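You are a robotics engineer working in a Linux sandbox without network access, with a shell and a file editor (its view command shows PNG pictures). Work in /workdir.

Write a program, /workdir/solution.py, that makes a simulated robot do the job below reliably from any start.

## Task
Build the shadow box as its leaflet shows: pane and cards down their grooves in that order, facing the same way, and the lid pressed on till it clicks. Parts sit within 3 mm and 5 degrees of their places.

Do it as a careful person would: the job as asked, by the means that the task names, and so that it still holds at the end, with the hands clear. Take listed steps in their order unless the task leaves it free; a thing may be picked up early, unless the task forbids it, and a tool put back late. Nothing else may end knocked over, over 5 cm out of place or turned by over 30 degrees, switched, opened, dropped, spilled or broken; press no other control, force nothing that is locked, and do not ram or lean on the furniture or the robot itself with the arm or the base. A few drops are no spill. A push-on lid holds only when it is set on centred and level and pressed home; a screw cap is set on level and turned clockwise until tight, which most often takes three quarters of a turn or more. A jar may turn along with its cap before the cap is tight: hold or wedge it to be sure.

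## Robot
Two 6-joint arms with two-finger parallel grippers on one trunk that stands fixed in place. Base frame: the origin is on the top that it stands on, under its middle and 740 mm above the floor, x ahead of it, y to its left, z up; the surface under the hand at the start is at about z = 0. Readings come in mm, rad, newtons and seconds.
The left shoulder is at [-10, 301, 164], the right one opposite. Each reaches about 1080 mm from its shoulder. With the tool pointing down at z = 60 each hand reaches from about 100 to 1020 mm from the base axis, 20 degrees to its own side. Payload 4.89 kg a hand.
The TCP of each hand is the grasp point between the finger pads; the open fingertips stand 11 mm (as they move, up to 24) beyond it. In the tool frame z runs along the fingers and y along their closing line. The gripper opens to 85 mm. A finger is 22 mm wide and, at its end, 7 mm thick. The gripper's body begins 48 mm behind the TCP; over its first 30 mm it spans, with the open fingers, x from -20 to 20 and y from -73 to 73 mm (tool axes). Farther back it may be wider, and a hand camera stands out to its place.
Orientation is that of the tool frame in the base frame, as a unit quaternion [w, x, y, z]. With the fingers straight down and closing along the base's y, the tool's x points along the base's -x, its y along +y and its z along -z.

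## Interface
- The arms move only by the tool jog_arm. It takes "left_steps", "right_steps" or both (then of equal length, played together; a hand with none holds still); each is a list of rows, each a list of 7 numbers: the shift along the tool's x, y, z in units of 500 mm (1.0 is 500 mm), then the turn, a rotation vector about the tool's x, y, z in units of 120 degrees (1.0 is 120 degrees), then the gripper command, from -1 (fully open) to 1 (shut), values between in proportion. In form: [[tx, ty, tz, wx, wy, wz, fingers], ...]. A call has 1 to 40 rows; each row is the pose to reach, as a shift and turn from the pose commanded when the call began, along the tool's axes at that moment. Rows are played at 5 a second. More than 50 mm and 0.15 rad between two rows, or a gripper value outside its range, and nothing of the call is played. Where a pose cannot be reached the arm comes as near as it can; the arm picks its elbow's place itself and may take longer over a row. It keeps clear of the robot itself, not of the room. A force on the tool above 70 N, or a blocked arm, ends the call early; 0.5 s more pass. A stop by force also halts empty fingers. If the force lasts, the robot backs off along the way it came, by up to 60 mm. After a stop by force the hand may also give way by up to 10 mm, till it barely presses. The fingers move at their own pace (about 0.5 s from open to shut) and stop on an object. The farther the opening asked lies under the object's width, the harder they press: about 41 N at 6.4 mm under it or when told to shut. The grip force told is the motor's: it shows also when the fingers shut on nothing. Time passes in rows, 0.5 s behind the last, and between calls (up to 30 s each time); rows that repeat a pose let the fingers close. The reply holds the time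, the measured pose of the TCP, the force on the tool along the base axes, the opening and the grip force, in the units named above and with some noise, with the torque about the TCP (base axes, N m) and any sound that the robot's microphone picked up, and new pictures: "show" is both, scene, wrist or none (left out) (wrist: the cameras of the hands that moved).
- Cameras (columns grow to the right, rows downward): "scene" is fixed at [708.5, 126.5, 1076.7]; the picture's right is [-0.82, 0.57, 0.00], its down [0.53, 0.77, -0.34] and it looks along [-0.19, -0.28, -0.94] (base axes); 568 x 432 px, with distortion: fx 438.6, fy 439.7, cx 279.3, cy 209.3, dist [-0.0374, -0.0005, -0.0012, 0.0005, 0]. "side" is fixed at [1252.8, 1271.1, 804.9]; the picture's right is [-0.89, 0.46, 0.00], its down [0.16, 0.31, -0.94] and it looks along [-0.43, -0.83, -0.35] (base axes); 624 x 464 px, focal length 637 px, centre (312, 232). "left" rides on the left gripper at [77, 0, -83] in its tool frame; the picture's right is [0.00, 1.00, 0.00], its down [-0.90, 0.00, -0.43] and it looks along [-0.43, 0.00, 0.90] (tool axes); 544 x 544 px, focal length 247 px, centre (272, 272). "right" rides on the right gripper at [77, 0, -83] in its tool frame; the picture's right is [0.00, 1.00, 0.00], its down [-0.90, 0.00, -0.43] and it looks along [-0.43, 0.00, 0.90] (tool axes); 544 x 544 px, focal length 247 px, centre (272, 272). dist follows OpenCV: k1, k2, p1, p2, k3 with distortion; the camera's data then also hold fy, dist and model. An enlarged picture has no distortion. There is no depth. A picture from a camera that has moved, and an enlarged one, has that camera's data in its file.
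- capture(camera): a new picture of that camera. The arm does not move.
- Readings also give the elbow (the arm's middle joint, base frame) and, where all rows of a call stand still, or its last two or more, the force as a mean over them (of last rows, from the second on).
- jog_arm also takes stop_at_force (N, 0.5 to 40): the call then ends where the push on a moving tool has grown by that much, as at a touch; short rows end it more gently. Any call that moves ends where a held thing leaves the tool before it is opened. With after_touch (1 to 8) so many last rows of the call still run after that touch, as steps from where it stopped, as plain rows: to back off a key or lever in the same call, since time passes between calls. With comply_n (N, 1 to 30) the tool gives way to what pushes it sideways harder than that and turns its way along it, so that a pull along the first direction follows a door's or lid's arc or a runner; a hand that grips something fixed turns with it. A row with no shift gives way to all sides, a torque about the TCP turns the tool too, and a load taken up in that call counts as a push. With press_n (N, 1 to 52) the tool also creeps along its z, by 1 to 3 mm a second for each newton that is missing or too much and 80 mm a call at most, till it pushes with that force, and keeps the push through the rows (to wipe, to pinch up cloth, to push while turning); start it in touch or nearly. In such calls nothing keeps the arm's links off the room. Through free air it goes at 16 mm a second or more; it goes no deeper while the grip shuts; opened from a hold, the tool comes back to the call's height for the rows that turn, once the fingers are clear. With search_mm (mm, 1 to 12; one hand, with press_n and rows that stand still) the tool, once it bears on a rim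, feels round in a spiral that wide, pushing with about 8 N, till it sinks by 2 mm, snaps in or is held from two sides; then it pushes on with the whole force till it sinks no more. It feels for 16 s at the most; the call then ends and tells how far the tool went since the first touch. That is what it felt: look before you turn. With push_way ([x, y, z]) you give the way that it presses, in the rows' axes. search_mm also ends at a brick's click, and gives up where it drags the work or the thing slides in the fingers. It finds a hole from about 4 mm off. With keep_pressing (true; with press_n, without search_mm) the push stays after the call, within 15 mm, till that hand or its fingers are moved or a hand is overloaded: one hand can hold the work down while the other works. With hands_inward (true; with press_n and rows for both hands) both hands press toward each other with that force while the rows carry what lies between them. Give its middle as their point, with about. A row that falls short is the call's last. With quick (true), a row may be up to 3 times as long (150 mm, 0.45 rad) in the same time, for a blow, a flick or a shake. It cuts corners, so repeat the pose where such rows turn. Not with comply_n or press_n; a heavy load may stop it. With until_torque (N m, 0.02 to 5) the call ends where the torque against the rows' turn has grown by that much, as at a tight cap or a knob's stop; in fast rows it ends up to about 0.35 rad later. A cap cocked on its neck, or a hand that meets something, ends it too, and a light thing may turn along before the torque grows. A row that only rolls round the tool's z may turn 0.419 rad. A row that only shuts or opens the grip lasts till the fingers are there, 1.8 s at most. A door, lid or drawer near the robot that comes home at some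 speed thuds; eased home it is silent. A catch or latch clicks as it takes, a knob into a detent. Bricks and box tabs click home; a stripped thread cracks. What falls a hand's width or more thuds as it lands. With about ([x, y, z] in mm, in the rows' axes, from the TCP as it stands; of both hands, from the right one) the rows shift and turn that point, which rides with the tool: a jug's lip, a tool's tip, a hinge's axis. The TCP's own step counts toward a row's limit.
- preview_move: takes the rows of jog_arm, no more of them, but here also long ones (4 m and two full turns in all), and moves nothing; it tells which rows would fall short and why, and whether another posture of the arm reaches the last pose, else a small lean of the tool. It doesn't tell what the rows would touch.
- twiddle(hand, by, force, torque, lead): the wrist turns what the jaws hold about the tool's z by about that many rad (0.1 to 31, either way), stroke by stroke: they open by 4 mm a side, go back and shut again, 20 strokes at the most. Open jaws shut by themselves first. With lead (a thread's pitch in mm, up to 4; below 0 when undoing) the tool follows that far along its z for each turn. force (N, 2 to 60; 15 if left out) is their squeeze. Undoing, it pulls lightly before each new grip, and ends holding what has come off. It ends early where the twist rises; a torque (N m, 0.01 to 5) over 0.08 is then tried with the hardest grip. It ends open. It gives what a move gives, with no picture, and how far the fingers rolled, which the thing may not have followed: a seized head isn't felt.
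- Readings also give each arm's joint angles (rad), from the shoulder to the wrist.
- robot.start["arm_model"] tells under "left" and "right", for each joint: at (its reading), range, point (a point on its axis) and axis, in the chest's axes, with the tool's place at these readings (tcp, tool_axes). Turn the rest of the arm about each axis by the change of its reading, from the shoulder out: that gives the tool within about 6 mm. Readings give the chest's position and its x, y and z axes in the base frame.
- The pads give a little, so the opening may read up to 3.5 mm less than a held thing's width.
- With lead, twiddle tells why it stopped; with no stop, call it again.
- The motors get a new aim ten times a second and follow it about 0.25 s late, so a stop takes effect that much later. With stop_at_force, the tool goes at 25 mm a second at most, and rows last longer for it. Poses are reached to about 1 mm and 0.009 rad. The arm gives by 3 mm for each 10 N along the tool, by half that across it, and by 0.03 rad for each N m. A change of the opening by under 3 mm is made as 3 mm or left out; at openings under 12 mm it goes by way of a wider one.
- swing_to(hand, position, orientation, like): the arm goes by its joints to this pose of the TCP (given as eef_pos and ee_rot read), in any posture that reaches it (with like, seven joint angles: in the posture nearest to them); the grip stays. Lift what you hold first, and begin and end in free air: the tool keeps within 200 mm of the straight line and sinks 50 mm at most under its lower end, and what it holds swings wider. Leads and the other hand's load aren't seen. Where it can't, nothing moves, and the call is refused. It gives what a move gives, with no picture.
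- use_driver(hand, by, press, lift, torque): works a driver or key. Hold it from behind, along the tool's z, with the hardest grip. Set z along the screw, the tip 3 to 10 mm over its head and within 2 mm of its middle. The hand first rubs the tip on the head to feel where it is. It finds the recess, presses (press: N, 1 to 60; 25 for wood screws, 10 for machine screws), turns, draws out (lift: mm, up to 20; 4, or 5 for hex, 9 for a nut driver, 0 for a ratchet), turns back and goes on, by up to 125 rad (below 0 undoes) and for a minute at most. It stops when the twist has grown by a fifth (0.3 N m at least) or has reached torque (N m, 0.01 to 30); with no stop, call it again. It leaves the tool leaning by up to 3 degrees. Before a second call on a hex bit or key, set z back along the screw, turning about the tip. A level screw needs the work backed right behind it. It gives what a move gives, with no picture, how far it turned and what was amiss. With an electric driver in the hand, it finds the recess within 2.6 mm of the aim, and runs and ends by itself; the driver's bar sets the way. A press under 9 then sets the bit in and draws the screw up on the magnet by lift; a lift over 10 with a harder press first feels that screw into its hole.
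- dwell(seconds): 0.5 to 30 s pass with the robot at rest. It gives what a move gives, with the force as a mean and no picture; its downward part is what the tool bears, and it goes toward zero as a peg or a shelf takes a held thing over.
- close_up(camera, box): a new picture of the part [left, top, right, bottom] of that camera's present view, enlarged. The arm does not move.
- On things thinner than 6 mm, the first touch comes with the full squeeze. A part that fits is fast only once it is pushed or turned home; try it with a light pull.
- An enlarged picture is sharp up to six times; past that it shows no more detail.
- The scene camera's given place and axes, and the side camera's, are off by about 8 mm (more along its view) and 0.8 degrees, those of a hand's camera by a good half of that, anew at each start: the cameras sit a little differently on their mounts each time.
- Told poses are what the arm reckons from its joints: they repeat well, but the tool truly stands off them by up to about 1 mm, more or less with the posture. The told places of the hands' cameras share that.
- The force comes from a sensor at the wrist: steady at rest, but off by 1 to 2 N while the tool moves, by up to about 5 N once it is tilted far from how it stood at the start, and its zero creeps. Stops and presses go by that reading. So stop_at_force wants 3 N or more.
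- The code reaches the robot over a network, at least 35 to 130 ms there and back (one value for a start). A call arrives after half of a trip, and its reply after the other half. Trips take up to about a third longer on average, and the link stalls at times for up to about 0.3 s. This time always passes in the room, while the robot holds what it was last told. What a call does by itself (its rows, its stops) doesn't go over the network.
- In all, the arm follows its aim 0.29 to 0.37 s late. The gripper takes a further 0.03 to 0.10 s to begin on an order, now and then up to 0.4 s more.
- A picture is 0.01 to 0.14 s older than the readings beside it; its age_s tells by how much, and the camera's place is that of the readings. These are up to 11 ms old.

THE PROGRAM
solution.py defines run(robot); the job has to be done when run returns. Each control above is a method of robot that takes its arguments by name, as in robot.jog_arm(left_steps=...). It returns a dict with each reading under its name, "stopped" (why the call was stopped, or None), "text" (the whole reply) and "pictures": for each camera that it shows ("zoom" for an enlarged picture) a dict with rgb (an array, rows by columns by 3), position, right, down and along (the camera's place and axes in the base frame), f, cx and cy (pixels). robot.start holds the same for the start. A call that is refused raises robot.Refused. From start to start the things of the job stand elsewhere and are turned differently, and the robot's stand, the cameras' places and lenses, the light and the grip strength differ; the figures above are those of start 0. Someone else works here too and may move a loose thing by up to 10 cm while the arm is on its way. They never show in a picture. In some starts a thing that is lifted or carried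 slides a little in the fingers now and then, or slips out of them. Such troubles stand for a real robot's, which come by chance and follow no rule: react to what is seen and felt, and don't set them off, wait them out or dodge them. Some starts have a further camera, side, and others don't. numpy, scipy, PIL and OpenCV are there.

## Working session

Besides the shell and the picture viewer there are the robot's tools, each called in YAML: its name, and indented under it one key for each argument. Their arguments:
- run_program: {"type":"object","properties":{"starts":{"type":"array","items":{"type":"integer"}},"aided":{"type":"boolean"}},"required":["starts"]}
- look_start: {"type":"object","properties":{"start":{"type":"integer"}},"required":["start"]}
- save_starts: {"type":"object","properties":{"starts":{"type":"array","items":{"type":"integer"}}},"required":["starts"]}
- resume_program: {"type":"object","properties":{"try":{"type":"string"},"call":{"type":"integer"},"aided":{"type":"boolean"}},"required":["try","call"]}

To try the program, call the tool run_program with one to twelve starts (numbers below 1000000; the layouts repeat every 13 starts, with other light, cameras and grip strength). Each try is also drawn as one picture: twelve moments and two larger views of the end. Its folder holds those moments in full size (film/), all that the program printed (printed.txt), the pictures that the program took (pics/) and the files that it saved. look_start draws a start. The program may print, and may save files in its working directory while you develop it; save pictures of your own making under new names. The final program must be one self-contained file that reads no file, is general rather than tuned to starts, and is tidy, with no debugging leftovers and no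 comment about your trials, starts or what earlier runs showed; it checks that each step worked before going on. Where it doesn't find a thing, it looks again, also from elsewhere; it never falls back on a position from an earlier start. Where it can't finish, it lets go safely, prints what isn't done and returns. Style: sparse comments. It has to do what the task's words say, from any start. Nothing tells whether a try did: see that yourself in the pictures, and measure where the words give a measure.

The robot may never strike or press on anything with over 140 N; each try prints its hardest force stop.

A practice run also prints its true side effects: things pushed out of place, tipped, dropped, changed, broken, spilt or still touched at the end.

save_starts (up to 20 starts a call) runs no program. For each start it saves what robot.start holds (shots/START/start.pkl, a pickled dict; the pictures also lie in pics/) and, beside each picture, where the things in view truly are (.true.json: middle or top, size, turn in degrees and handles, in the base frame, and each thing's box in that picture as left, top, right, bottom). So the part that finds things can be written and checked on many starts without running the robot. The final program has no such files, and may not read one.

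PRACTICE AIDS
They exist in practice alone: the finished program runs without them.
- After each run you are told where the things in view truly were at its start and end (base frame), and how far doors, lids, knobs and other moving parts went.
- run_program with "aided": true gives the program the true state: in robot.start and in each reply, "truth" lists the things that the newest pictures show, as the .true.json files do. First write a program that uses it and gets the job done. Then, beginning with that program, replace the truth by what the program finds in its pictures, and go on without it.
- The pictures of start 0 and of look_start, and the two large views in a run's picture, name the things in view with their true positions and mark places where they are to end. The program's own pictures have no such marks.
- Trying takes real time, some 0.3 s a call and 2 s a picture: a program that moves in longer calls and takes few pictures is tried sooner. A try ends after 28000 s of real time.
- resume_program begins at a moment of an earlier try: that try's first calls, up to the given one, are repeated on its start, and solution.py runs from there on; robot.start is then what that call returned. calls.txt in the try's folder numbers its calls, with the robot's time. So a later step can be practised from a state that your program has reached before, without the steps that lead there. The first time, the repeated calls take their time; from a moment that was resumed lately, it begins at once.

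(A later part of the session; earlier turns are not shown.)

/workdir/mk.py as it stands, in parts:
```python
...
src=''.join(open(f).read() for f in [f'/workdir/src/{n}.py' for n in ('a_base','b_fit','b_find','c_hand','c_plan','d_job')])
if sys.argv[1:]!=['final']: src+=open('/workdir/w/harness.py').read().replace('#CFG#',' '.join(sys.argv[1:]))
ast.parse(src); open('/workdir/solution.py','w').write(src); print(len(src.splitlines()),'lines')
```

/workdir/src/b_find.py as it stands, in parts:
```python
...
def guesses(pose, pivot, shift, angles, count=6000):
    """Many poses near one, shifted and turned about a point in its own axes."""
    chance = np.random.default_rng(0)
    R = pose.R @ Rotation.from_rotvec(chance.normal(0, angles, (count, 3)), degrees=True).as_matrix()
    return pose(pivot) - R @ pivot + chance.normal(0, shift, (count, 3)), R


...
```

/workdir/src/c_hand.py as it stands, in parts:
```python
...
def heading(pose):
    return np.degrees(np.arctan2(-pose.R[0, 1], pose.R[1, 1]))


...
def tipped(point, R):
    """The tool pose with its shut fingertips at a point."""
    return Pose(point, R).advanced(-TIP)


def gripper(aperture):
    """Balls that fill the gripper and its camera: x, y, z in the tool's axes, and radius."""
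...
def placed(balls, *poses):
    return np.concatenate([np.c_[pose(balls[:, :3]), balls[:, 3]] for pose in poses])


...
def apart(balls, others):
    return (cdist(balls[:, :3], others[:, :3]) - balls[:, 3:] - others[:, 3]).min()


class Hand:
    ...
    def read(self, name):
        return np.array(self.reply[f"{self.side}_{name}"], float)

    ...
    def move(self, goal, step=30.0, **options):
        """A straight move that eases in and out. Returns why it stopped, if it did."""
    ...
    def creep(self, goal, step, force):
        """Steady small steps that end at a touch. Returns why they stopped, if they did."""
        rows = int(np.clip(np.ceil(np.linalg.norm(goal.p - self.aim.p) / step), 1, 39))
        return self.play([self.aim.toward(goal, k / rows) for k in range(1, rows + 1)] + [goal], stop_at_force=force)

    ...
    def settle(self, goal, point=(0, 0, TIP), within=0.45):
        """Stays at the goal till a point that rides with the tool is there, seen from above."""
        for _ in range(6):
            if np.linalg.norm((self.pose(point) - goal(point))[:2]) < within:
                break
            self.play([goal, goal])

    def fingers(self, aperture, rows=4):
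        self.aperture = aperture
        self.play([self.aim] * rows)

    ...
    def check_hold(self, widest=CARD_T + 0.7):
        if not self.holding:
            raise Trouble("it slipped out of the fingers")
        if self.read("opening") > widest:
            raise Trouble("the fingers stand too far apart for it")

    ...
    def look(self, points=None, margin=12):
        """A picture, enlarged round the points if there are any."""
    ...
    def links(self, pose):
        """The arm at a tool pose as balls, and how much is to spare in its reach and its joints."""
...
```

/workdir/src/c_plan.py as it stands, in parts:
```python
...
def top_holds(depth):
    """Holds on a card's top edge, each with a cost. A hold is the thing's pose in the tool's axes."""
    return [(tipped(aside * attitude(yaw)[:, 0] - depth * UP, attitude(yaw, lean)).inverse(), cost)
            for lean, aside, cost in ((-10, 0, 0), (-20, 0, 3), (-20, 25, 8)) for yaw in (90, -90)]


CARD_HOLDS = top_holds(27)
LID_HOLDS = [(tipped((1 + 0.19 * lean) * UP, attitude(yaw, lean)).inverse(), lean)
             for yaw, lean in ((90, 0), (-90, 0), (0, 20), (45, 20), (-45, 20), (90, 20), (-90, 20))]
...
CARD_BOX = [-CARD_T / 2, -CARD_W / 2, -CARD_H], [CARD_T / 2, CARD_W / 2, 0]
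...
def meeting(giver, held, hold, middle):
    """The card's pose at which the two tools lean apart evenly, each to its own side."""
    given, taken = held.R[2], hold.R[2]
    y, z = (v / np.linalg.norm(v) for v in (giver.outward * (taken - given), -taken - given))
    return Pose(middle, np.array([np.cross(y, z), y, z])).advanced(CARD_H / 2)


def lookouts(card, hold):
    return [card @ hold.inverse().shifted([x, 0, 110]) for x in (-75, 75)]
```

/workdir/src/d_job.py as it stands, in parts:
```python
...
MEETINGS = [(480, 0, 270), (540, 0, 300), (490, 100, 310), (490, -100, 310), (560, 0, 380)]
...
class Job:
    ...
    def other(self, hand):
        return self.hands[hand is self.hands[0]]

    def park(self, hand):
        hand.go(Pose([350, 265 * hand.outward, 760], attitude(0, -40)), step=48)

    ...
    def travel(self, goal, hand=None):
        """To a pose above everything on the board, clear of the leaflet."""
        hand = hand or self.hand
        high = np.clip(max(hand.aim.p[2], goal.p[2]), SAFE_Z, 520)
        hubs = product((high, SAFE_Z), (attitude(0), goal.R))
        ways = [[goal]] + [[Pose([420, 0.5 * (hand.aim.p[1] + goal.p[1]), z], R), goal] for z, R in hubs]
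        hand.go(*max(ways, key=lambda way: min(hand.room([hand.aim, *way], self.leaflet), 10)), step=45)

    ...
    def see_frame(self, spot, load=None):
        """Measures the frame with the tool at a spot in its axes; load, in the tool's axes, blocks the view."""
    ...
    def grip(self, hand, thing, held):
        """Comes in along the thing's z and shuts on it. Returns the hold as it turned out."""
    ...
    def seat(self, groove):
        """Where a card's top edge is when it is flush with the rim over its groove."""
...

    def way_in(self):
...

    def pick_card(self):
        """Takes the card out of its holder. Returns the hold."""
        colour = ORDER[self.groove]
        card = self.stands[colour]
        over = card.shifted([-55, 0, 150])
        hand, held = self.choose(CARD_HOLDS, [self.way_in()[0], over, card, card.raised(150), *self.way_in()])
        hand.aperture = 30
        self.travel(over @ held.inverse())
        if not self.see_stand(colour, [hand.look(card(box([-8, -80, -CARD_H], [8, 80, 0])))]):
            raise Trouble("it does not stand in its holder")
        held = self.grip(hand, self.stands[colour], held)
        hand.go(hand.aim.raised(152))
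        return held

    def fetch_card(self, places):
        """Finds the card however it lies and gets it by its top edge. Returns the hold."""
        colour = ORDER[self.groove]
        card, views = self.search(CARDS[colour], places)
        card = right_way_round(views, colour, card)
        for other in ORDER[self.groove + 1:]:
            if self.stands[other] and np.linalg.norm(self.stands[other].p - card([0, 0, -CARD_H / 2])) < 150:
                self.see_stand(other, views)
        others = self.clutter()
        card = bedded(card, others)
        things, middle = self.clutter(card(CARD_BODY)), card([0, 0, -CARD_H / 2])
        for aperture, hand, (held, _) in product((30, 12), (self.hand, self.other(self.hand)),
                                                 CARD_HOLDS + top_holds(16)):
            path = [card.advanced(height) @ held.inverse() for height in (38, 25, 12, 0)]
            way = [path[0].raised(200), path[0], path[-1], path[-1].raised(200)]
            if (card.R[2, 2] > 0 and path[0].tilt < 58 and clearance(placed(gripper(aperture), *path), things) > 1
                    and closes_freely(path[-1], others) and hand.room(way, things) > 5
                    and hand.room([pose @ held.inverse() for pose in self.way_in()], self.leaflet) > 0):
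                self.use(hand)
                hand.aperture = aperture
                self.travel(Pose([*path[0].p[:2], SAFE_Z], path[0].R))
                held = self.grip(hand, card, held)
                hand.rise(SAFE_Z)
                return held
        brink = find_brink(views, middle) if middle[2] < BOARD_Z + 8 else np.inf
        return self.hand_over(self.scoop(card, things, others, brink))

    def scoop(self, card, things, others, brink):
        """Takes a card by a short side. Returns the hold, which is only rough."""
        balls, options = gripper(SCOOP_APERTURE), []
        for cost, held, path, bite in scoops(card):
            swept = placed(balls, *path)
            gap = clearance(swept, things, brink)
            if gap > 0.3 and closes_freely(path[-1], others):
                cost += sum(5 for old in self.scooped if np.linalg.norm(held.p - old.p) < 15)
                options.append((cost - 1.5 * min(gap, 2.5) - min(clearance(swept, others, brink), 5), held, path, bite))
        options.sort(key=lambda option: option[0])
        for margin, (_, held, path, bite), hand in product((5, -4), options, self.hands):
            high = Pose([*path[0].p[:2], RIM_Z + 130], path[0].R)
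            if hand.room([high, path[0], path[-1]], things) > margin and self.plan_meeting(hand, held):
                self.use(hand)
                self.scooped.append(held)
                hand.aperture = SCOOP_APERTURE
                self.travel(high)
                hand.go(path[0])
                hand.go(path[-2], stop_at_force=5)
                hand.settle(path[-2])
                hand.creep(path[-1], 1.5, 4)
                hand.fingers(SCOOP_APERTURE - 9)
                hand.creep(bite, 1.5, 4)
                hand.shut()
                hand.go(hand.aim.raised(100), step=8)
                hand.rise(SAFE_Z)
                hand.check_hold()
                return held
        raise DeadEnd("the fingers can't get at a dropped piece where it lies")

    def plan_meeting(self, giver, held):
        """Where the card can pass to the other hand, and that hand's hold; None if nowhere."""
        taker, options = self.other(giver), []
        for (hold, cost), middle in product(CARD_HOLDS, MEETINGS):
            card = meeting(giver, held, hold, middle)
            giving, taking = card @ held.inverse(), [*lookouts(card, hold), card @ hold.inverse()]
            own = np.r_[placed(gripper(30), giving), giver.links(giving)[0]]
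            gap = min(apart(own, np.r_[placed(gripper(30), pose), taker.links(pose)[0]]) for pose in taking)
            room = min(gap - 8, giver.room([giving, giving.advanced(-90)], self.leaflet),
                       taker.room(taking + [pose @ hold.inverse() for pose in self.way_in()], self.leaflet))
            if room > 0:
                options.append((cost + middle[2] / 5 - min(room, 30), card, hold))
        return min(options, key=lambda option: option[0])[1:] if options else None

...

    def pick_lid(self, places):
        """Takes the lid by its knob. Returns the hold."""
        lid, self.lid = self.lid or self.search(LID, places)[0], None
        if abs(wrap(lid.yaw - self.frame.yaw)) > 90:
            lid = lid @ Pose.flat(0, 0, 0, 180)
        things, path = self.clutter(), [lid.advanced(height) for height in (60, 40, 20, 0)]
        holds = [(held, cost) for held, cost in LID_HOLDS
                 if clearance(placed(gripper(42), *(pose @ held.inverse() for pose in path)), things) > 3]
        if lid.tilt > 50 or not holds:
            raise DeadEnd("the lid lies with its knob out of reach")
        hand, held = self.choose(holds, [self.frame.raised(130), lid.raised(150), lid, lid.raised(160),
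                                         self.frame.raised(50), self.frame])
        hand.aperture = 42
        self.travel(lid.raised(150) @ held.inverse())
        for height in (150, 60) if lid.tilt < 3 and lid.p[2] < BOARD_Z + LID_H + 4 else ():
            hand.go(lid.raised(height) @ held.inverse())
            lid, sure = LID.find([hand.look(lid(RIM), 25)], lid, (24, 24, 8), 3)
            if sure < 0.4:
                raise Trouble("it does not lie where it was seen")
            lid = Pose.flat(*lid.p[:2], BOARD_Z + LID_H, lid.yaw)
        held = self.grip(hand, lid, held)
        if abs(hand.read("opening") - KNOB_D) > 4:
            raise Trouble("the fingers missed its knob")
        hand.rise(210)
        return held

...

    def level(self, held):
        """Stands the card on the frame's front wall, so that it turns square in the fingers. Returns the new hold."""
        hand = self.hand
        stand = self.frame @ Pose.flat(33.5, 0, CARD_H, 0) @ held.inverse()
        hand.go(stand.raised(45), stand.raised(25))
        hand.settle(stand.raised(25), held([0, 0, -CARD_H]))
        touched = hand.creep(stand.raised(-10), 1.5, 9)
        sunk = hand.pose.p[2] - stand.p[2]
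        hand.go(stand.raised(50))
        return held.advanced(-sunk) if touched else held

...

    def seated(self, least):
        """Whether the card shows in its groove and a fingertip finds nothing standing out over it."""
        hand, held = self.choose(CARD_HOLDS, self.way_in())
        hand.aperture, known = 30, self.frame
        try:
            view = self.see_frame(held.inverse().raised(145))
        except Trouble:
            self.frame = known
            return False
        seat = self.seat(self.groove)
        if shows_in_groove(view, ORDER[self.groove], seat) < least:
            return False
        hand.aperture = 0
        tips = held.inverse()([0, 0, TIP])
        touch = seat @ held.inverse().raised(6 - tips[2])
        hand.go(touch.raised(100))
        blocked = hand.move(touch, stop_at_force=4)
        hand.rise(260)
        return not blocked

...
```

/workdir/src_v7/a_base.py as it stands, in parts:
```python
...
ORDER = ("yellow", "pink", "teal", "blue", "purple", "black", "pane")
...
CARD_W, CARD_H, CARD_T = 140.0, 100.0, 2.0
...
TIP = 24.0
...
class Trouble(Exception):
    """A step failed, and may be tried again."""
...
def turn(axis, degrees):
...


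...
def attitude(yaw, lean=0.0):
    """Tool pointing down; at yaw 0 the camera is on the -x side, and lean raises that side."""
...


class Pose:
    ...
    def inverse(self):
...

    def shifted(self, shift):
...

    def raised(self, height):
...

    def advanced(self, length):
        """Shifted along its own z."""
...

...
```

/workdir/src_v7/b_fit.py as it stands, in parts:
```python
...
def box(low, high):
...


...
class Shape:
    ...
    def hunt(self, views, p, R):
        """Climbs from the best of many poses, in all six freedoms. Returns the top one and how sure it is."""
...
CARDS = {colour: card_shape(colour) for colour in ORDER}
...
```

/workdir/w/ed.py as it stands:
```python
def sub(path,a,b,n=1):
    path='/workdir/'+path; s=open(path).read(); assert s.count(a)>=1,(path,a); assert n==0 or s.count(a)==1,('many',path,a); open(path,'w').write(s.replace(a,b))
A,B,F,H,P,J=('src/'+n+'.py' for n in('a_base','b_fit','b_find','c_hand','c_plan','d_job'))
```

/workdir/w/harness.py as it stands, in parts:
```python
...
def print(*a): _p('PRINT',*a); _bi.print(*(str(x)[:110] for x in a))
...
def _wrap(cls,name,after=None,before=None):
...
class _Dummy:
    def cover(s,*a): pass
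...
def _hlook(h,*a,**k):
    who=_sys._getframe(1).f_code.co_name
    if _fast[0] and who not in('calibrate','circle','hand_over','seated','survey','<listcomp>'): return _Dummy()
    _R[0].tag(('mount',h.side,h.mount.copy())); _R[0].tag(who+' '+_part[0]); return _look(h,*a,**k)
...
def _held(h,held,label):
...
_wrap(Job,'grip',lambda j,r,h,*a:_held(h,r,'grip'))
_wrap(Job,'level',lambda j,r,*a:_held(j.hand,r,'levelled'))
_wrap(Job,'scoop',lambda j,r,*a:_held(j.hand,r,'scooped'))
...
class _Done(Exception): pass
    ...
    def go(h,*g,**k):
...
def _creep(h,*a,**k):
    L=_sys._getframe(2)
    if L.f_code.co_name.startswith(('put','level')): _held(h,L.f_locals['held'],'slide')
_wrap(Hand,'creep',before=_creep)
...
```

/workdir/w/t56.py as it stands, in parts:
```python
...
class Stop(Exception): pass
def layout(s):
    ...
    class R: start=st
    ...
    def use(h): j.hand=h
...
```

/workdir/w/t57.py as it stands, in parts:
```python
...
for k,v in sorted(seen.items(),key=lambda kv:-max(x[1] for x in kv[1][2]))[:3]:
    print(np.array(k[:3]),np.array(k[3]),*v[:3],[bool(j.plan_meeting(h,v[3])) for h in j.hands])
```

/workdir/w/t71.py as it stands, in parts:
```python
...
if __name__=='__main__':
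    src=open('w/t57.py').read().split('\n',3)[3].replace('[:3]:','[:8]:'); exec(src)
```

```bash
cd /workdir && export PYTHONPATH=$PYTHONPATH:w && python3 - <<'E'
import sys,re; sys.path.insert(0,'w')
from ed import *
s=open(J).read()
a=s.index('    def plan_meeting('); b=s.index('    def pick_lid(')
s=s[:a]+'''    def plan_meeting(self, giver, held, holds):
        """Where the other hand can get at the card with one of the holds, and that hold; None if nowhere."""
        taker, options = self.other(giver), []
        for (hold, cost), middle in product(holds, MEETINGS):
            card = meeting(giver, held, hold, middle)
            giving, taking = card @ held.inverse(), [*lookouts(card, hold), card @ hold.inverse()]
            own = np.r_[placed(gripper(30), giving), giver.links(giving)[0]]
            gap = min(apart(own, np.r_[placed(gripper(30), pose), taker.links(pose)[0]]) for pose in taking)
            room = min(gap - 8, giver.room([giving, giving.advanced(-90)], self.leaflet),
                       taker.room(taking, self.leaflet))
            if room > 0:
                options.append((cost + middle[2] / 5 - min(room, 30), card, hold))
        return min(options, key=lambda option: option[0])[1:] if options else None

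    def show(self, held, holds):
        """Holds the card out for the other hand to measure. Returns its pose, and a hold for that hand."""
        giver, taker, colour = self.hand, self.other(self.hand), ORDER[self.groove]
        taker.aperture = 30
        for _ in range(3):
            plan = self.plan_meeting(giver, held, holds)
            if plan is None:
                break
            expected, hold = plan
            self.travel(expected @ held.inverse())
            views = []
            for pose in lookouts(expected, hold):
                self.travel(pose, taker)
                views.append(taker.look(expected(box([0, -90, -CARD_H - 20], [0, 90, 20]))))
                views[-1].cover(giver.pose(box([-12, -10, -15], [12, 10, TIP])))
                views[-1].cover(giver.pose(box([-20, -45, -70], [20, 45, -12])))
            card, sure = CARDS[colour].hunt(views, *guesses(expected, held.inverse()([0, 0, TIP]), 3, (12, 3, 3)))
            if sure < 0.35:
                break
            if np.linalg.norm(card(box(*CARD_BOX)) - expected(box(*CARD_BOX)), axis=1).max() < 20:
                return card, hold
            held = giver.pose.inverse() @ card
            self.park(taker)
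        raise Trouble("the other hand could not measure it")

    def hand_over(self, held):
        """The other hand takes the card by its top edge. Returns that hold."""
        giver, taker = self.hand, self.other(self.hand)
        hold = self.grip(taker, *self.show(held, self.fitting(taker, CARD_HOLDS)))
        taker.source = (self.stands[ORDER[self.groove]] or self.seat(self.groove)) @ hold.inverse()
        giver.fingers(30)
        giver.go(giver.aim.advanced(-90))
        self.use(taker)
        return hold

    def remeasure(self, held):
        """The hold on a card that may have slid between the pads."""
        card, _ = self.show(held, SIDE_HOLDS)
        slide = (self.hand.pose @ held).inverse() @ card
        self.park(self.other(self.hand))
        return held @ Pose(slide.p * [0, 1, 1], turn("x", np.degrees(np.arctan2(slide.R[2, 1], slide.R[1, 1]))))

'''+s[b:]
a=s.index('    def level('); b=s.index('    def seated(')
s=s[:a]+'''    def lower(self, held, aside):
        """Feeds the card into its groove till the fingers near the rim. Where it catches, draws it out again."""
        hand = self.hand
        over = self.frame.inverse() @ self.seat(self.groove).raised(CARD_H) @ held.inverse().shifted([0, aside, 0])
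        self.see_frame(over.raised(45), held(box([-2.5, -73, -CARD_H - 10], [2.5, 73, 0])))
        over = self.frame @ over
        deepest = over.raised(self.frame.p[2] + 2 - over(box([-11, 0, TIP], [11, 0, TIP]))[:, 2].min())
        caught = hand.move(over.raised(14), stop_at_force=4)
        if not caught:
            hand.settle(over.raised(14), held([0, 0, -CARD_H]))
            caught = hand.creep(over.raised(-14), 1.2, 4) or hand.move(deepest, stop_at_force=8)
        if caught:
            hand.go(over.raised(45))
        return not caught

    def put_card(self, held):
        for attempt, aside in enumerate((0, 0, 1.3, -1.3)):
            self.hand.check_hold()
            held = self.remeasure(held) if attempt else held
            if self.lower(held, aside):
                self.hand.fingers(14)
                return self.hand.go(self.hand.aim.raised(40))
        raise Trouble("it does not go into its groove")

'''+s[b:]
open(J,'w').write(s)
sub(J,'''    def pick_card(self):''','''    def fitting(self, hand, holds):
        """Those holds with which a hand can bring the card to its groove."""
        return [(held, cost) for held, cost in holds
                if hand.room([pose @ held.inverse() for pose in self.way_in()], self.leaflet) > 0]

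    def pick_card(self):''')
sub(J,'''        for aperture, hand, (held, _) in product((30, 12), (self.hand, self.other(self.hand)),
                                                 CARD_HOLDS + top_holds(16)):
''','''        options = [(hand, held) for hand in (self.hand, self.other(self.hand))
                   for held, _ in self.fitting(hand, CARD_HOLDS + top_holds(16))]
        for aperture, (hand, held) in product((30, 12), options):
''')
sub(J,'''and hand.room(way, things) > 5
                    and hand.room([pose @ held.inverse() for pose in self.way_in()], self.leaflet) > 0):''','''and hand.room(way, things) > 5):''')
sub(J,'''            if hand.room([high, path[0], path[-1]], things) > margin and self.plan_meeting(hand, held):''','''            if (hand.room([high, path[0], path[-1]], things) > margin
                    and self.plan_meeting(hand, held, self.fitting(self.other(hand), CARD_HOLDS))):''')
sub(P,'''LID_HOLDS =''','''SIDE_HOLDS = [(tipped([0, side * 45, -CARD_H / 2], turn("x", -side * 90) @ attitude(yaw, -10)).inverse(), 0)
              for side in (-1, 1) for yaw in (90, -90)]
LID_HOLDS =''')
sub(P,"return [card @ hold.inverse().shifted([x, 0, 110]) for x in (-75, 75)]","return [card @ hold.inverse().advanced(-110).shifted([x, 0, 0]) for x in (-75, 75)]")
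W='w/harness.py'
sub(W,"('put','level')","('put','lower')")
sub(W,"_wrap(Job,'level',lambda j,r,*a:_held(j.hand,r,'levelled'))","_wrap(Job,'remeasure',lambda j,r,*a:_held(j.hand,r,'remeasured'))")
sub(W,"'calibrate','circle','hand_over',","'calibrate','circle','show',")
sub('w/t57.py',"j.plan_meeting(h,v[3])","j.plan_meeting(h,v[3],CARD_HOLDS)")
E
cat > w/t84.py <<'E'
from t56 import *
for s in range(13):
    j=layout(s); row=[]
    for h in j.hands:
        for k,(held,_) in enumerate(CARD_HOLDS):
            if not j.fitting(h,[(held,0)]): row.append('-'); continue
            p=j.plan_meeting(h,held,SIDE_HOLDS)
            if p is None: row.append('NONE'); continue
            g=p[0]@held.inverse(); a=j.way_in()[0]@held.inverse(); t=p[0]@p[1].inverse()
            row.append(f"{heading(a):.0f}>{heading(g):.0f}/{heading(t):.0f}@{p[0]([0,0,-50])[2]:.0f}")
    print(s,*row)
E
python3 w/t84.py
```

```text
0 90>90/90@310 -90>90/90@310 90>90/90@310 -90>90/90@310 90>-90/-90@310 -90>-90/-90@310 90>90/90@270 -90>90/90@270 90>-90/-90@270 -90>-90/-90@270 90>90/90@310 -90>90/90@310
1 90>90/90@310 -90>90/90@310 90>90/90@310 -90>90/90@310 90>-90/-90@310 -90>-90/-90@310 90>-90/-90@310 -90>-90/-90@310 90>90/90@310 -90>90/90@310 90>90/90@310 -90>90/90@310
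2 90>90/90@310 -90>90/90@310 90>90/90@310 -90>90/90@310 90>-90/-90@310 -90>-90/-90@310 90>-90/-90@310 -90>-90/-90@310 90>90/90@310 -90>90/90@310 90>90/90@310 -90>90/90@310
3 90>90/90@270 -90>90/90@270 90>90/90@270 -90>90/90@270 90>-90/-90@270 -90>-90/-90@270 90>-90/-90@270 -90>-90/-90@270 90>-90/-90@270 -90>-90/-90@270 90>90/90@270 -90>90/90@270
4 90>-90/-90@270 -90>-90/-90@270 90>90/90@270 -90>90/90@270 90>-90/-90@310 -90>-90/90@310 90>-90/-90@310 -90>-90/-90@310 90>-90/-90@270 -90>-90/-90@270 90>90/90@310 -90>90/90@310
5 90>-90/-90@270 -90>-90/-90@270 90>90/90@270 -90>90/90@270 90>-90/-90@270 -90>-90/-90@270 90>-90/-90@270 -90>-90/-90@270 90>-90/-90@270 -90>-90/-90@270 90>-90/-90@270 -90>-90/-90@270
6 90>90/90@310 -90>90/90@310 90>90/90@270 -90>90/90@270 90>-90/-90@310 -90>-90/-90@310 90>90/90@270 -90>90/90@270 90>-90/-90@270 -90>-90/-90@270 90>90/90@310 -90>90/90@310
7 90>90/90@270 -90>90/90@270 90>90/90@270 -90>90/90@270 90>-90/-90@270 -90>-90/-90@270 90>90/90@270 -90>90/90@270 90>-90/-90@270 -90>-90/-90@270 90>90/90@270 -90>90/90@270
8 90>-90/90@310 -90>-90/90@310 90>-90/-90@310 -90>-90/-90@310 90>-90/-90@310 -90>-90/-90@310 90>-90/-90@310 -90>-90/-90@310 90>-90/-90@310 -90>-90/-90@310 90>90/90@310 -90>90/90@310
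9 90>90/90@310 -90>90/90@310 90>90/90@310 -90>90/90@310 90>90/90@270 -90>90/90@270 90>-90/-90@310 -90>-90/-90@310 90>90/90@310 -90>90/90@310 90>90/90@310 -90>90/90@310
10 90>-90/-90@270 -90>-90/-90@270 90>90/90@270 -90>90/90@270 90>-90/-90@270 -90>-90/-90@270 90>90/90@310 -90>90/90@310 90>-90/-90@270 -90>-90/-90@270 90>90/90@310 -90>90/90@310
11 90>90/90@310 -90>90/90@310 90>90/90@310 -90>90/90@310 90>-90/-90@310 -90>-90/-90@310 90>90/-90@310 -90>90/-90@310 90>-90/-90@270 -90>-90/-90@270 90>90/90@310 -90>90/90@310
12 90>90/90@310 -90>90/90@310 90>90/90@310 -90>90/90@310 90>90/90@270 -90>90/90@270 90>-90/-90@310 -90>-90/-90@310 90>90/90@310 -90>90/90@310 90>90/90@310 -90>90/90@310
```

```bash
cd /workdir && ls && wc -l src/*.py && cat mk.py && ls runs | tail -20
```

```text
mk.py
mk_aided.sh
pics
runs
shots
solution.py
src
src_old
src_v2
src_v3
src_v4
src_v5
src_v6
src_v7
start0
w
  113 src/a_base.py
  124 src/b_find.py
  343 src/b_fit.py
  191 src/c_hand.py
   78 src/c_plan.py
  514 src/d_job.py
 1363 total
import sys,ast,glob
src=''.join(open(f).read() for f in [f'/workdir/src/{n}.py' for n in ('a_base','b_fit','b_find','c_hand','c_plan','d_job')])
if sys.argv[1:]!=['final']: src+=open('/workdir/w/harness.py').read().replace('#CFG#',' '.join(sys.argv[1:]))
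ast.parse(src); open('/workdir/solution.py','w').write(src); print(len(src.splitlines()),'lines')
020_start215
020_start219
020_start220
021_start209
021_start210
021_start214
021_start220
022_start209
022_start210
022_start214
022_start220
023_start209
023_start210
023_start211
023_start212
023_start216
023_start220
024_start209
024_start211
024_start213
```

```bash
cd /workdir && cat src/d_job.py
```

```text
# ---------------------------------------------------------------- the job

# Camera places: for the whole board x, y to the hand's side, z and lean; round a point x, y, z, yaw and lean.
SURVEYS = [(210, 0, 480, -20), (380, 120, 480, -5), (300, -100, 420, -15)]
VIEWPOINTS = [(40, -110, 370, 90, 0), (40, 110, 370, -90, 0), (-130, 0, 400, 0, -10), (110, 0, 370, 0, 15),
              (0, 0, 400, 0, 0), (-170, 60, 400, 0, -20), (-170, -60, 400, 0, -20),
              (-100, -150, 370, 90, 0), (-100, 150, 370, -90, 0), (120, -150, 370, 90, 0), (120, 150, 370, -90, 0),
              (-130, 170, 400, 0, -10), (-130, -170, 400, 0, -10), (-60, -170, 350, 90, -20), (-60, 170, 350, -90, -20),
              (-200, 150, 340, 0, -25), (-200, -150, 340, 0, -25)]
MEETINGS = [(480, 0, 270), (540, 0, 300), (490, 100, 310), (490, -100, 310), (560, 0, 380)]
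SAFE_Z = 330.0
ATTEMPTS = 6


class Job:
    def __init__(self, robot):
        self.robot = robot
        self.hands = [Hand(robot, side) for side in ("left", "right")]
        self.hand = self.leaflet = self.frame = self.lid = None
        self.views, self.stands, self.groove, self.scooped = [], {}, 0, []

    def other(self, hand):
        return self.hands[hand is self.hands[0]]

    def park(self, hand):
        hand.go(Pose([350, 265 * hand.outward, 760], attitude(0, -40)), step=48)

    def use(self, hand):
        """Gives the room over the board to one hand."""
        if hand is not self.hand:
            self.park(self.other(hand))
            self.hand = hand

    def travel(self, goal, hand=None):
        """To a pose above everything on the board, clear of the leaflet."""
        hand = hand or self.hand
        high = np.clip(max(hand.aim.p[2], goal.p[2]), SAFE_Z, 520)
        hubs = product((high, SAFE_Z), (attitude(0), goal.R))
        ways = [[goal]] + [[Pose([420, 0.5 * (hand.aim.p[1] + goal.p[1]), z], R), goal] for z, R in hubs]
        hand.go(*max(ways, key=lambda way: min(hand.room([hand.aim, *way], self.leaflet), 10)), step=45)

    # ------------------------------------------------------------ looking

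    def find_leaflet(self):
        views = [hand.view(self.robot.start["pictures"][hand.side]) for hand in self.hands]
        for _ in range(3):
            sheet, sure = find_sheet(views)
            if sure > 0.45:
                self.leaflet = cKDTree(sheet(SHEET_BODY))
                return views
            for hand in self.hands:
                hand.go(hand.aim.raised(40) @ Pose([0, 0, 0], turn("y", 15)))
            views = [hand.look() for hand in self.hands]
        raise Trouble("the leaflet was not found")

    def survey(self, x, aside, z, lean):
        middle = self.frame.p[1] if self.frame else 0
        own = self.hand.outward
        y = own * max(own * middle + aside, -40)
        self.travel(self.hand.eye_at(np.array([x, y, z]), attitude(0, lean)))
        self.views = [self.hand.look(box([330, middle + dy - 110, BOARD_Z], [620, middle + dy + 110, RIM_Z]))
                      for dy in (-220, 0, 220)]

    def locate(self, shape, z, yaws):
        """Roughly where a thing stands on the board, or None."""
        for place in [None] * bool(self.views) + SURVEYS:
            if place:
                self.survey(*place)
            pose, sure = shape.find(self.views, Pose.flat(480, 0, z, 0), (200, 440, yaws), 4)
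            if sure > 0.25:
                return Pose.flat(*pose.p[:2], z, pose.yaw)
        return None

    def find_frame(self):
        self.views = []
        frame = self.locate(FRAME, RIM_Z, 45)
        if frame is None:
            raise Trouble("the frame was not found")
        self.frame = frame

    def calibrate(self):
        """Measures on the frame's rim how the hands' cameras truly sit, till both see it in the same place."""
        hands, seen = sorted(self.hands, key=lambda hand: hand.outward * self.frame.p[1]), {}
        for attempt in range(8):
            hand, views = hands[attempt % 2], []
            self.use(hand)
            for yaw, lean, height, aside in ((90, 0, 165, 25), (90, 25, 220, 0), (-90, 0, 220, 15), (-90, 25, 170, 0)):
                eye = self.frame.raised(height + 12 * (attempt // 2)).p + aside * attitude(yaw)[:, 0]
                self.travel(hand.eye_at(eye, attitude(yaw, lean)))
                views.append(hand.look(self.frame(RIM), 36))
            mount, frame, sure = fit_mount(views, self.frame, hand.mount)
            if sure < 0.72:
                self.find_frame()
                continue
            hand.mount, self.frame, seen[hand] = mount, frame, frame.p[:2]
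            if len(seen) == 2 and np.linalg.norm(np.subtract(*seen.values())) < 2.5:
                return
        raise Trouble("the frame could not be measured")

    def prepare(self):
        views = self.find_leaflet()
        self.use(self.hands[0])
        self.find_frame()
        self.calibrate()
        for view, hand in zip(views, self.hands):
            view.place(hand.mount)
        self.leaflet = cKDTree(find_sheet(views)[0](SHEET_BODY))
        self.views = []
        self.stands = {colour: self.locate(CARDS[colour], BOARD_Z + CARD_H, 8) for colour in ORDER}
        self.lid = self.locate(LID, BOARD_Z + LID_H, 90)

    def see_frame(self, spot, load=None):
        """Measures the frame with the tool at a spot in its axes; load, in the tool's axes, blocks the view."""
        hand = self.hand
        for _ in range(4):
            self.travel(self.frame @ spot)
            for points, spans, step in ((self.frame(RIM), (12, 12, 5), 1.5), (None, (130, 130, 45), 4)):
                view = hand.look(points, 28)
                if load is not None:
                    view.cover(hand.pose(load))
                frame, sure = FRAME.find([view], self.frame, spans, step)
                if sure > (0.5 if step < 2 else 0.35):
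                    moved = np.linalg.norm(frame(RIM) - self.frame(RIM), axis=1).max()
                    self.frame = frame
                    if moved < 6 and step < 2:
                        return view
                    break
            else:
                self.find_frame()
        raise Trouble("the frame could not be measured")

    def see_stand(self, colour, views):
        """Measures a card in its holder. Returns whether the pictures show it there."""
        card, sure = CARDS[colour].find(views, self.stands[colour], (18, 18, 5), 1.5)
        if sure > 0.45:
            self.stands[colour] = Pose.flat(*card([0, 0, -85])[:2], BOARD_Z + CARD_H, card.yaw)
        return sure > 0.45

    def circle(self, point, size):
        """Pictures of the place round a point, from three sides."""
        def tour(hand):
            poses = [hand.eye_at(np.array([point[0] + x, point[1] + y, z]), attitude(yaw, lean))
                     for x, y, z, yaw, lean in VIEWPOINTS]
            return [pose for pose in poses if hand.room([pose], self.leaflet) > 10][:3]

        self.use(max(self.hands, key=lambda hand: (len(tour(hand)), hand.outward * point[1])))
        self.hand.aperture, views = 85, []
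        corners = box([*point[:2] - size, 0], [*point[:2] + size, max(CARD_H, point[2] + 70)])
        for pose in tour(self.hand):
            self.travel(pose)
            views.append(self.hand.look(corners, 0))
        return views

    def search(self, shape, places):
        """Looks round each place, then all over the board, for a thing in any pose. Returns it and its pictures."""
        middle = shape.spots.mean(0)
        for x, y in [place[:2] for place in places] + list(product((400, 560), (0, -280, 280))):
            place = np.array([x, y, BOARD_Z])
            views = self.circle(place, 160)
            pose, sure = shape.hunt(views, *landings(shape, place, 200, self.frame)) if views else (None, 0)
            views = self.circle(pose(middle), 90) if sure > 0.2 else []
            if views:
                pose, sure = surest([shape.settle(views, pose, LOOSE), shape.hunt(views, *guesses(pose, middle, 6, 6))])
                if sure > 0.35:
                    return pose, views
        raise DeadEnd("a dropped piece was not found")

    def clutter(self, *more):
        """The points of all that stands on the board."""
        parts = [*more, self.leaflet.data, self.frame(FRAME_BODY)]
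        parts += [stand(HOLDER_BODY) for stand in self.stands.values() if stand]
        parts += [self.seat(groove).raised(-SUNK)(CARD_BODY) for groove in range(self.groove)]
        parts += [self.stands[colour](CARD_BODY) for colour in ORDER[self.groove + 1:] if self.stands[colour]]
        return cKDTree(np.concatenate(parts + ([self.lid(LID_BODY)] if self.lid else [])))

    # ------------------------------------------------------------ taking

    def choose(self, holds, path):
        """Takes the hand and the hold that leave most room along the path of a thing."""
        def worth(option):
            hand, (held, cost) = option
            room = hand.room([pose @ held.inverse() for pose in path], self.leaflet)
            swing = abs(heading(hand.aim) - heading(path[0] @ held.inverse()))
            return min(room, 30) + room / 200 + 2 * (hand is self.hand) - swing / 180 - cost

        hand, (held, _) = max(product(self.hands, holds), key=worth)
        self.use(hand)
        return hand, held

    def grip(self, hand, thing, held):
        """Comes in along the thing's z and shuts on it. Returns the hold as it turned out."""
        grasp = thing @ held.inverse()
        hand.go(thing.advanced(38) @ held.inverse())
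        hand.go(grasp, stop_at_force=5)
        hand.settle(grasp)
        hand.shut()
        return hand.pose.inverse() @ thing

    def seat(self, groove):
        """Where a card's top edge is when it is flush with the rim over its groove."""
        return self.frame @ Pose.flat((groove - 3) * GROOVE_PITCH, 0, 0, 0)

    def way_in(self):
        seat = self.seat(self.groove)
        return [seat.raised(145), seat.raised(30)]

    def fitting(self, hand, holds):
        """Those holds with which a hand can bring the card to its groove."""
        return [(held, cost) for held, cost in holds
                if hand.room([pose @ held.inverse() for pose in self.way_in()], self.leaflet) > 0]

    def pick_card(self):
        """Takes the card out of its holder. Returns the hold."""
        colour = ORDER[self.groove]
        card = self.stands[colour]
        over = card.shifted([-55, 0, 150])
        hand, held = self.choose(CARD_HOLDS, [self.way_in()[0], over, card, card.raised(150), *self.way_in()])
        hand.aperture = 30
        self.travel(over @ held.inverse())
        if not self.see_stand(colour, [hand.look(card(box([-8, -80, -CARD_H], [8, 80, 0])))]):
            raise Trouble("it does not stand in its holder")
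        held = self.grip(hand, self.stands[colour], held)
        hand.go(hand.aim.raised(152))
        return held

    def fetch_card(self, places):
        """Finds the card however it lies and gets it by its top edge. Returns the hold."""
        colour = ORDER[self.groove]
        card, views = self.search(CARDS[colour], places)
        card = right_way_round(views, colour, card)
        for other in ORDER[self.groove + 1:]:
            if self.stands[other] and np.linalg.norm(self.stands[other].p - card([0, 0, -CARD_H / 2])) < 150:
                self.see_stand(other, views)
        others = self.clutter()
        card = bedded(card, others)
        things, middle = self.clutter(card(CARD_BODY)), card([0, 0, -CARD_H / 2])
        options = [(hand, held) for hand in (self.hand, self.other(self.hand))
                   for held, _ in self.fitting(hand, CARD_HOLDS + top_holds(16))]
        for aperture, (hand, held) in product((30, 12), options):
            path = [card.advanced(height) @ held.inverse() for height in (38, 25, 12, 0)]
            way = [path[0].raised(200), path[0], path[-1], path[-1].raised(200)]
            if (card.R[2, 2] > 0 and path[0].tilt < 58 and clearance(placed(gripper(aperture), *path), things) > 1
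                    and closes_freely(path[-1], others) and hand.room(way, things) > 5):
                self.use(hand)
                hand.aperture = aperture
                self.travel(Pose([*path[0].p[:2], SAFE_Z], path[0].R))
                held = self.grip(hand, card, held)
                hand.rise(SAFE_Z)
                return held
        brink = find_brink(views, middle) if middle[2] < BOARD_Z + 8 else np.inf
        return self.hand_over(self.scoop(card, things, others, brink))

    def scoop(self, card, things, others, brink):
        """Takes a card by a short side. Returns the hold, which is only rough."""
        balls, options = gripper(SCOOP_APERTURE), []
        for cost, held, path, bite in scoops(card):
            swept = placed(balls, *path)
            gap = clearance(swept, things, brink)
            if gap > 0.3 and closes_freely(path[-1], others):
                cost += sum(5 for old in self.scooped if np.linalg.norm(held.p - old.p) < 15)
                options.append((cost - 1.5 * min(gap, 2.5) - min(clearance(swept, others, brink), 5), held, path, bite))
        options.sort(key=lambda option: option[0])
        for margin, (_, held, path, bite), hand in product((5, -4), options, self.hands):
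            high = Pose([*path[0].p[:2], RIM_Z + 130], path[0].R)
            if (hand.room([high, path[0], path[-1]], things) > margin
                    and self.plan_meeting(hand, held, self.fitting(self.other(hand), CARD_HOLDS))):
                self.use(hand)
                self.scooped.append(held)
                hand.aperture = SCOOP_APERTURE
                self.travel(high)
                hand.go(path[0])
                hand.go(path[-2], stop_at_force=5)
                hand.settle(path[-2])
                hand.creep(path[-1], 1.5, 4)
                hand.fingers(SCOOP_APERTURE - 9)
                hand.creep(bite, 1.5, 4)
                hand.shut()
                hand.go(hand.aim.raised(100), step=8)
                hand.rise(SAFE_Z)
                hand.check_hold()
                return held
        raise DeadEnd("the fingers can't get at a dropped piece where it lies")

    def plan_meeting(self, giver, held, holds):
        """Where the other hand can get at the card with one of the holds, and that hold; None if nowhere."""
        taker, options = self.other(giver), []
        for (hold, cost), middle in product(holds, MEETINGS):
            card = meeting(giver, held, hold, middle)
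            giving, taking = card @ held.inverse(), [*lookouts(card, hold), card @ hold.inverse()]
            own = np.r_[placed(gripper(30), giving), giver.links(giving)[0]]
            gap = min(apart(own, np.r_[placed(gripper(30), pose), taker.links(pose)[0]]) for pose in taking)
            room = min(gap - 8, giver.room([giving, giving.advanced(-90)], self.leaflet),
                       taker.room(taking, self.leaflet))
            if room > 0:
                options.append((cost + middle[2] / 5 - min(room, 30), card, hold))
        return min(options, key=lambda option: option[0])[1:] if options else None

    def show(self, held, holds):
        """Holds the card out for the other hand to measure. Returns its pose, and a hold for that hand."""
        giver, taker, colour = self.hand, self.other(self.hand), ORDER[self.groove]
        taker.aperture = 30
        for _ in range(3):
            plan = self.plan_meeting(giver, held, holds)
            if plan is None:
                break
            expected, hold = plan
            self.travel(expected @ held.inverse())
            views = []
            for pose in lookouts(expected, hold):
                self.travel(pose, taker)
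                views.append(taker.look(expected(box([0, -90, -CARD_H - 20], [0, 90, 20]))))
                views[-1].cover(giver.pose(box([-12, -10, -15], [12, 10, TIP])))
                views[-1].cover(giver.pose(box([-20, -45, -70], [20, 45, -12])))
            card, sure = CARDS[colour].hunt(views, *guesses(expected, held.inverse()([0, 0, TIP]), 3, (12, 3, 3)))
            if sure < 0.35:
                break
            if np.linalg.norm(card(box(*CARD_BOX)) - expected(box(*CARD_BOX)), axis=1).max() < 20:
                return card, hold
            held = giver.pose.inverse() @ card
            self.park(taker)
        raise Trouble("the other hand could not measure it")

    def hand_over(self, held):
        """The other hand takes the card by its top edge. Returns that hold."""
        giver, taker = self.hand, self.other(self.hand)
        hold = self.grip(taker, *self.show(held, self.fitting(taker, CARD_HOLDS)))
        taker.source = (self.stands[ORDER[self.groove]] or self.seat(self.groove)) @ hold.inverse()
        giver.fingers(30)
        giver.go(giver.aim.advanced(-90))
        self.use(taker)
        return hold

    def remeasure(self, held):
        """The hold on a card that may have slid between the pads."""
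        card, _ = self.show(held, SIDE_HOLDS)
        slide = (self.hand.pose @ held).inverse() @ card
        self.park(self.other(self.hand))
        return held @ Pose(slide.p * [0, 1, 1], turn("x", np.degrees(np.arctan2(slide.R[2, 1], slide.R[1, 1]))))

    def pick_lid(self, places):
        """Takes the lid by its knob. Returns the hold."""
        lid, self.lid = self.lid or self.search(LID, places)[0], None
        if abs(wrap(lid.yaw - self.frame.yaw)) > 90:
            lid = lid @ Pose.flat(0, 0, 0, 180)
        things, path = self.clutter(), [lid.advanced(height) for height in (60, 40, 20, 0)]
        holds = [(held, cost) for held, cost in LID_HOLDS
                 if clearance(placed(gripper(42), *(pose @ held.inverse() for pose in path)), things) > 3]
        if lid.tilt > 50 or not holds:
            raise DeadEnd("the lid lies with its knob out of reach")
        hand, held = self.choose(holds, [self.frame.raised(130), lid.raised(150), lid, lid.raised(160),
                                         self.frame.raised(50), self.frame])
        hand.aperture = 42
        self.travel(lid.raised(150) @ held.inverse())
        for height in (150, 60) if lid.tilt < 3 and lid.p[2] < BOARD_Z + LID_H + 4 else ():
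            hand.go(lid.raised(height) @ held.inverse())
            lid, sure = LID.find([hand.look(lid(RIM), 25)], lid, (24, 24, 8), 3)
            if sure < 0.4:
                raise Trouble("it does not lie where it was seen")
            lid = Pose.flat(*lid.p[:2], BOARD_Z + LID_H, lid.yaw)
        held = self.grip(hand, lid, held)
        if abs(hand.read("opening") - KNOB_D) > 4:
            raise Trouble("the fingers missed its knob")
        hand.rise(210)
        return held

    # ------------------------------------------------------------ putting

    def lower(self, held, aside):
        """Feeds the card into its groove till the fingers near the rim. Where it catches, draws it out again."""
        hand = self.hand
        over = self.frame.inverse() @ self.seat(self.groove).raised(CARD_H) @ held.inverse().shifted([0, aside, 0])
        self.see_frame(over.raised(45), held(box([-2.5, -73, -CARD_H - 10], [2.5, 73, 0])))
        over = self.frame @ over
        deepest = over.raised(self.frame.p[2] + 2 - over(box([-11, 0, TIP], [11, 0, TIP]))[:, 2].min())
        caught = hand.move(over.raised(14), stop_at_force=4)
        if not caught:
            hand.settle(over.raised(14), held([0, 0, -CARD_H]))
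            caught = hand.creep(over.raised(-14), 1.2, 4) or hand.move(deepest, stop_at_force=8)
        if caught:
            hand.go(over.raised(45))
        return not caught

    def put_card(self, held):
        for attempt, aside in enumerate((0, 0, 1.3, -1.3)):
            self.hand.check_hold()
            held = self.remeasure(held) if attempt else held
            if self.lower(held, aside):
                self.hand.fingers(14)
                return self.hand.go(self.hand.aim.raised(40))
        raise Trouble("it does not go into its groove")

    def seated(self, least):
        """Whether the card shows in its groove and a fingertip finds nothing standing out over it."""
        hand, held = self.choose(CARD_HOLDS, self.way_in())
        hand.aperture, known = 30, self.frame
        try:
            view = self.see_frame(held.inverse().raised(145))
        except Trouble:
            self.frame = known
            return False
        seat = self.seat(self.groove)
        if shows_in_groove(view, ORDER[self.groove], seat) < least:
            return False
        hand.aperture = 0
        tips = held.inverse()([0, 0, TIP])
        touch = seat @ held.inverse().raised(6 - tips[2])
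        hand.go(touch.raised(100))
        blocked = hand.move(touch, stop_at_force=4)
        hand.rise(260)
        return not blocked

    def put_lid(self, held):
        hand = self.hand
        over = held.inverse().raised(LID_T)
        self.see_frame(over.shifted([130, 0, 110]), held(box([-37, -81, -LID_H], [37, 81, 0])))
        over = self.frame @ over
        hand.go(over.raised(45))
        hand.go(over.raised(14), stop_at_force=6)
        hand.settle(over.raised(14))
        hand.heard = ""
        hand.creep(over.raised(-4), 1.5, 6)
        if hand.pose.p[2] > over.p[2] + 4.7:
            raise Trouble("it bears on the rim")
        for force in (25, 38, 50):
            hand.check_hold(KNOB_D + 4)
            hand.play([hand.aim] * 10, press_n=force, push_way=(-hand.aim.R[2]).tolist())
            if "snap" in hand.heard:
                break
        else:
            hand.move(hand.aim.raised(40))
            raise Trouble("it did not click")
        hand.fingers(50)
        hand.move(hand.aim.raised(40))
        hand.go(hand.aim.raised(80))

    def lid_is_on(self):
        seat = self.frame.raised(LID_T)
        lid, sure = LID.find([self.hand.look(self.frame(RIM), 20)], seat, (12, 12, 4), 1.5)
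        return sure > 0.3 and abs(lid.p[2] - seat.p[2]) < 3

    def clear(self):
        """Lays back what is still held and parks both hands."""
        for hand in self.hands:
            hand.fingers(hand.aperture, 2)
        for hand in sorted(self.hands, key=lambda hand: hand.holding):
            if hand.holding:
                hand.rise(SAFE_Z)
                self.travel(Pose([*hand.source.p[:2], SAFE_Z], hand.source.R), hand)
                hand.move(hand.source, stop_at_force=5)
            hand.fingers(hand.aperture or min(hand.read("opening") + 14, 85))
            if hand.aim.p[2] < 500:
                hand.move(hand.aim.advanced(-40))
            hand.rise(SAFE_Z)
            self.park(hand)

    def whereabouts(self, home):
        """The places to search for a part that was lost on the way from its home."""
        last = self.hand.pose.p
        return [(last + home.p) / 2, home.p, self.frame.p] if home else [last, self.frame.p]

    def fit_card(self, groove):
        self.groove, self.scooped, stand = groove, [], self.stands[ORDER[groove]]
        places, over_frame = [] if stand else self.whereabouts(None), False
        for attempt in range(ATTEMPTS):
            try:
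                if attempt:
                    self.clear()
                if over_frame and self.seated(0.35):
                    return
                self.put_card(self.fetch_card(places) if places else self.pick_card())
                if self.seated(0.2):
                    return
                raise Trouble("it is not down in its groove")
            except Trouble as trouble:
                print(f"{ORDER[groove]}: {trouble}")
                places = self.whereabouts(stand)
                over_frame |= np.linalg.norm((self.hand.pose.p - self.frame.p)[:2]) < 100
        raise DeadEnd(f"the {ORDER[groove]} piece could not be fitted")

    def fit_lid(self):
        self.groove, home = len(ORDER), self.lid
        places = self.whereabouts(home)
        for attempt in range(ATTEMPTS):
            try:
                if attempt:
                    self.clear()
                self.put_lid(self.pick_lid(places))
            except Trouble as trouble:
                print(f"lid: {trouble}")
                places = self.whereabouts(home)
            else:
                if self.lid_is_on():
                    return
                raise DeadEnd("the lid clicked but does not show level on the frame")
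        raise DeadEnd("the lid could not be fitted")


def run(robot):
    job, left = Job(robot), [*ORDER, "lid"]
    try:
        job.prepare()
        for groove, colour in enumerate(ORDER):
            job.fit_card(groove)
            left.remove(colour)
        job.fit_lid()
        left.remove("lid")
    except (Trouble, DeadEnd, robot.Refused) as trouble:
        print(f"Not done: {', '.join(left)}. Stopped because {trouble}.")
    try:
        job.clear()
    except (Trouble, robot.Refused) as trouble:
        print(f"The hands could not be parked: {trouble}.")
```

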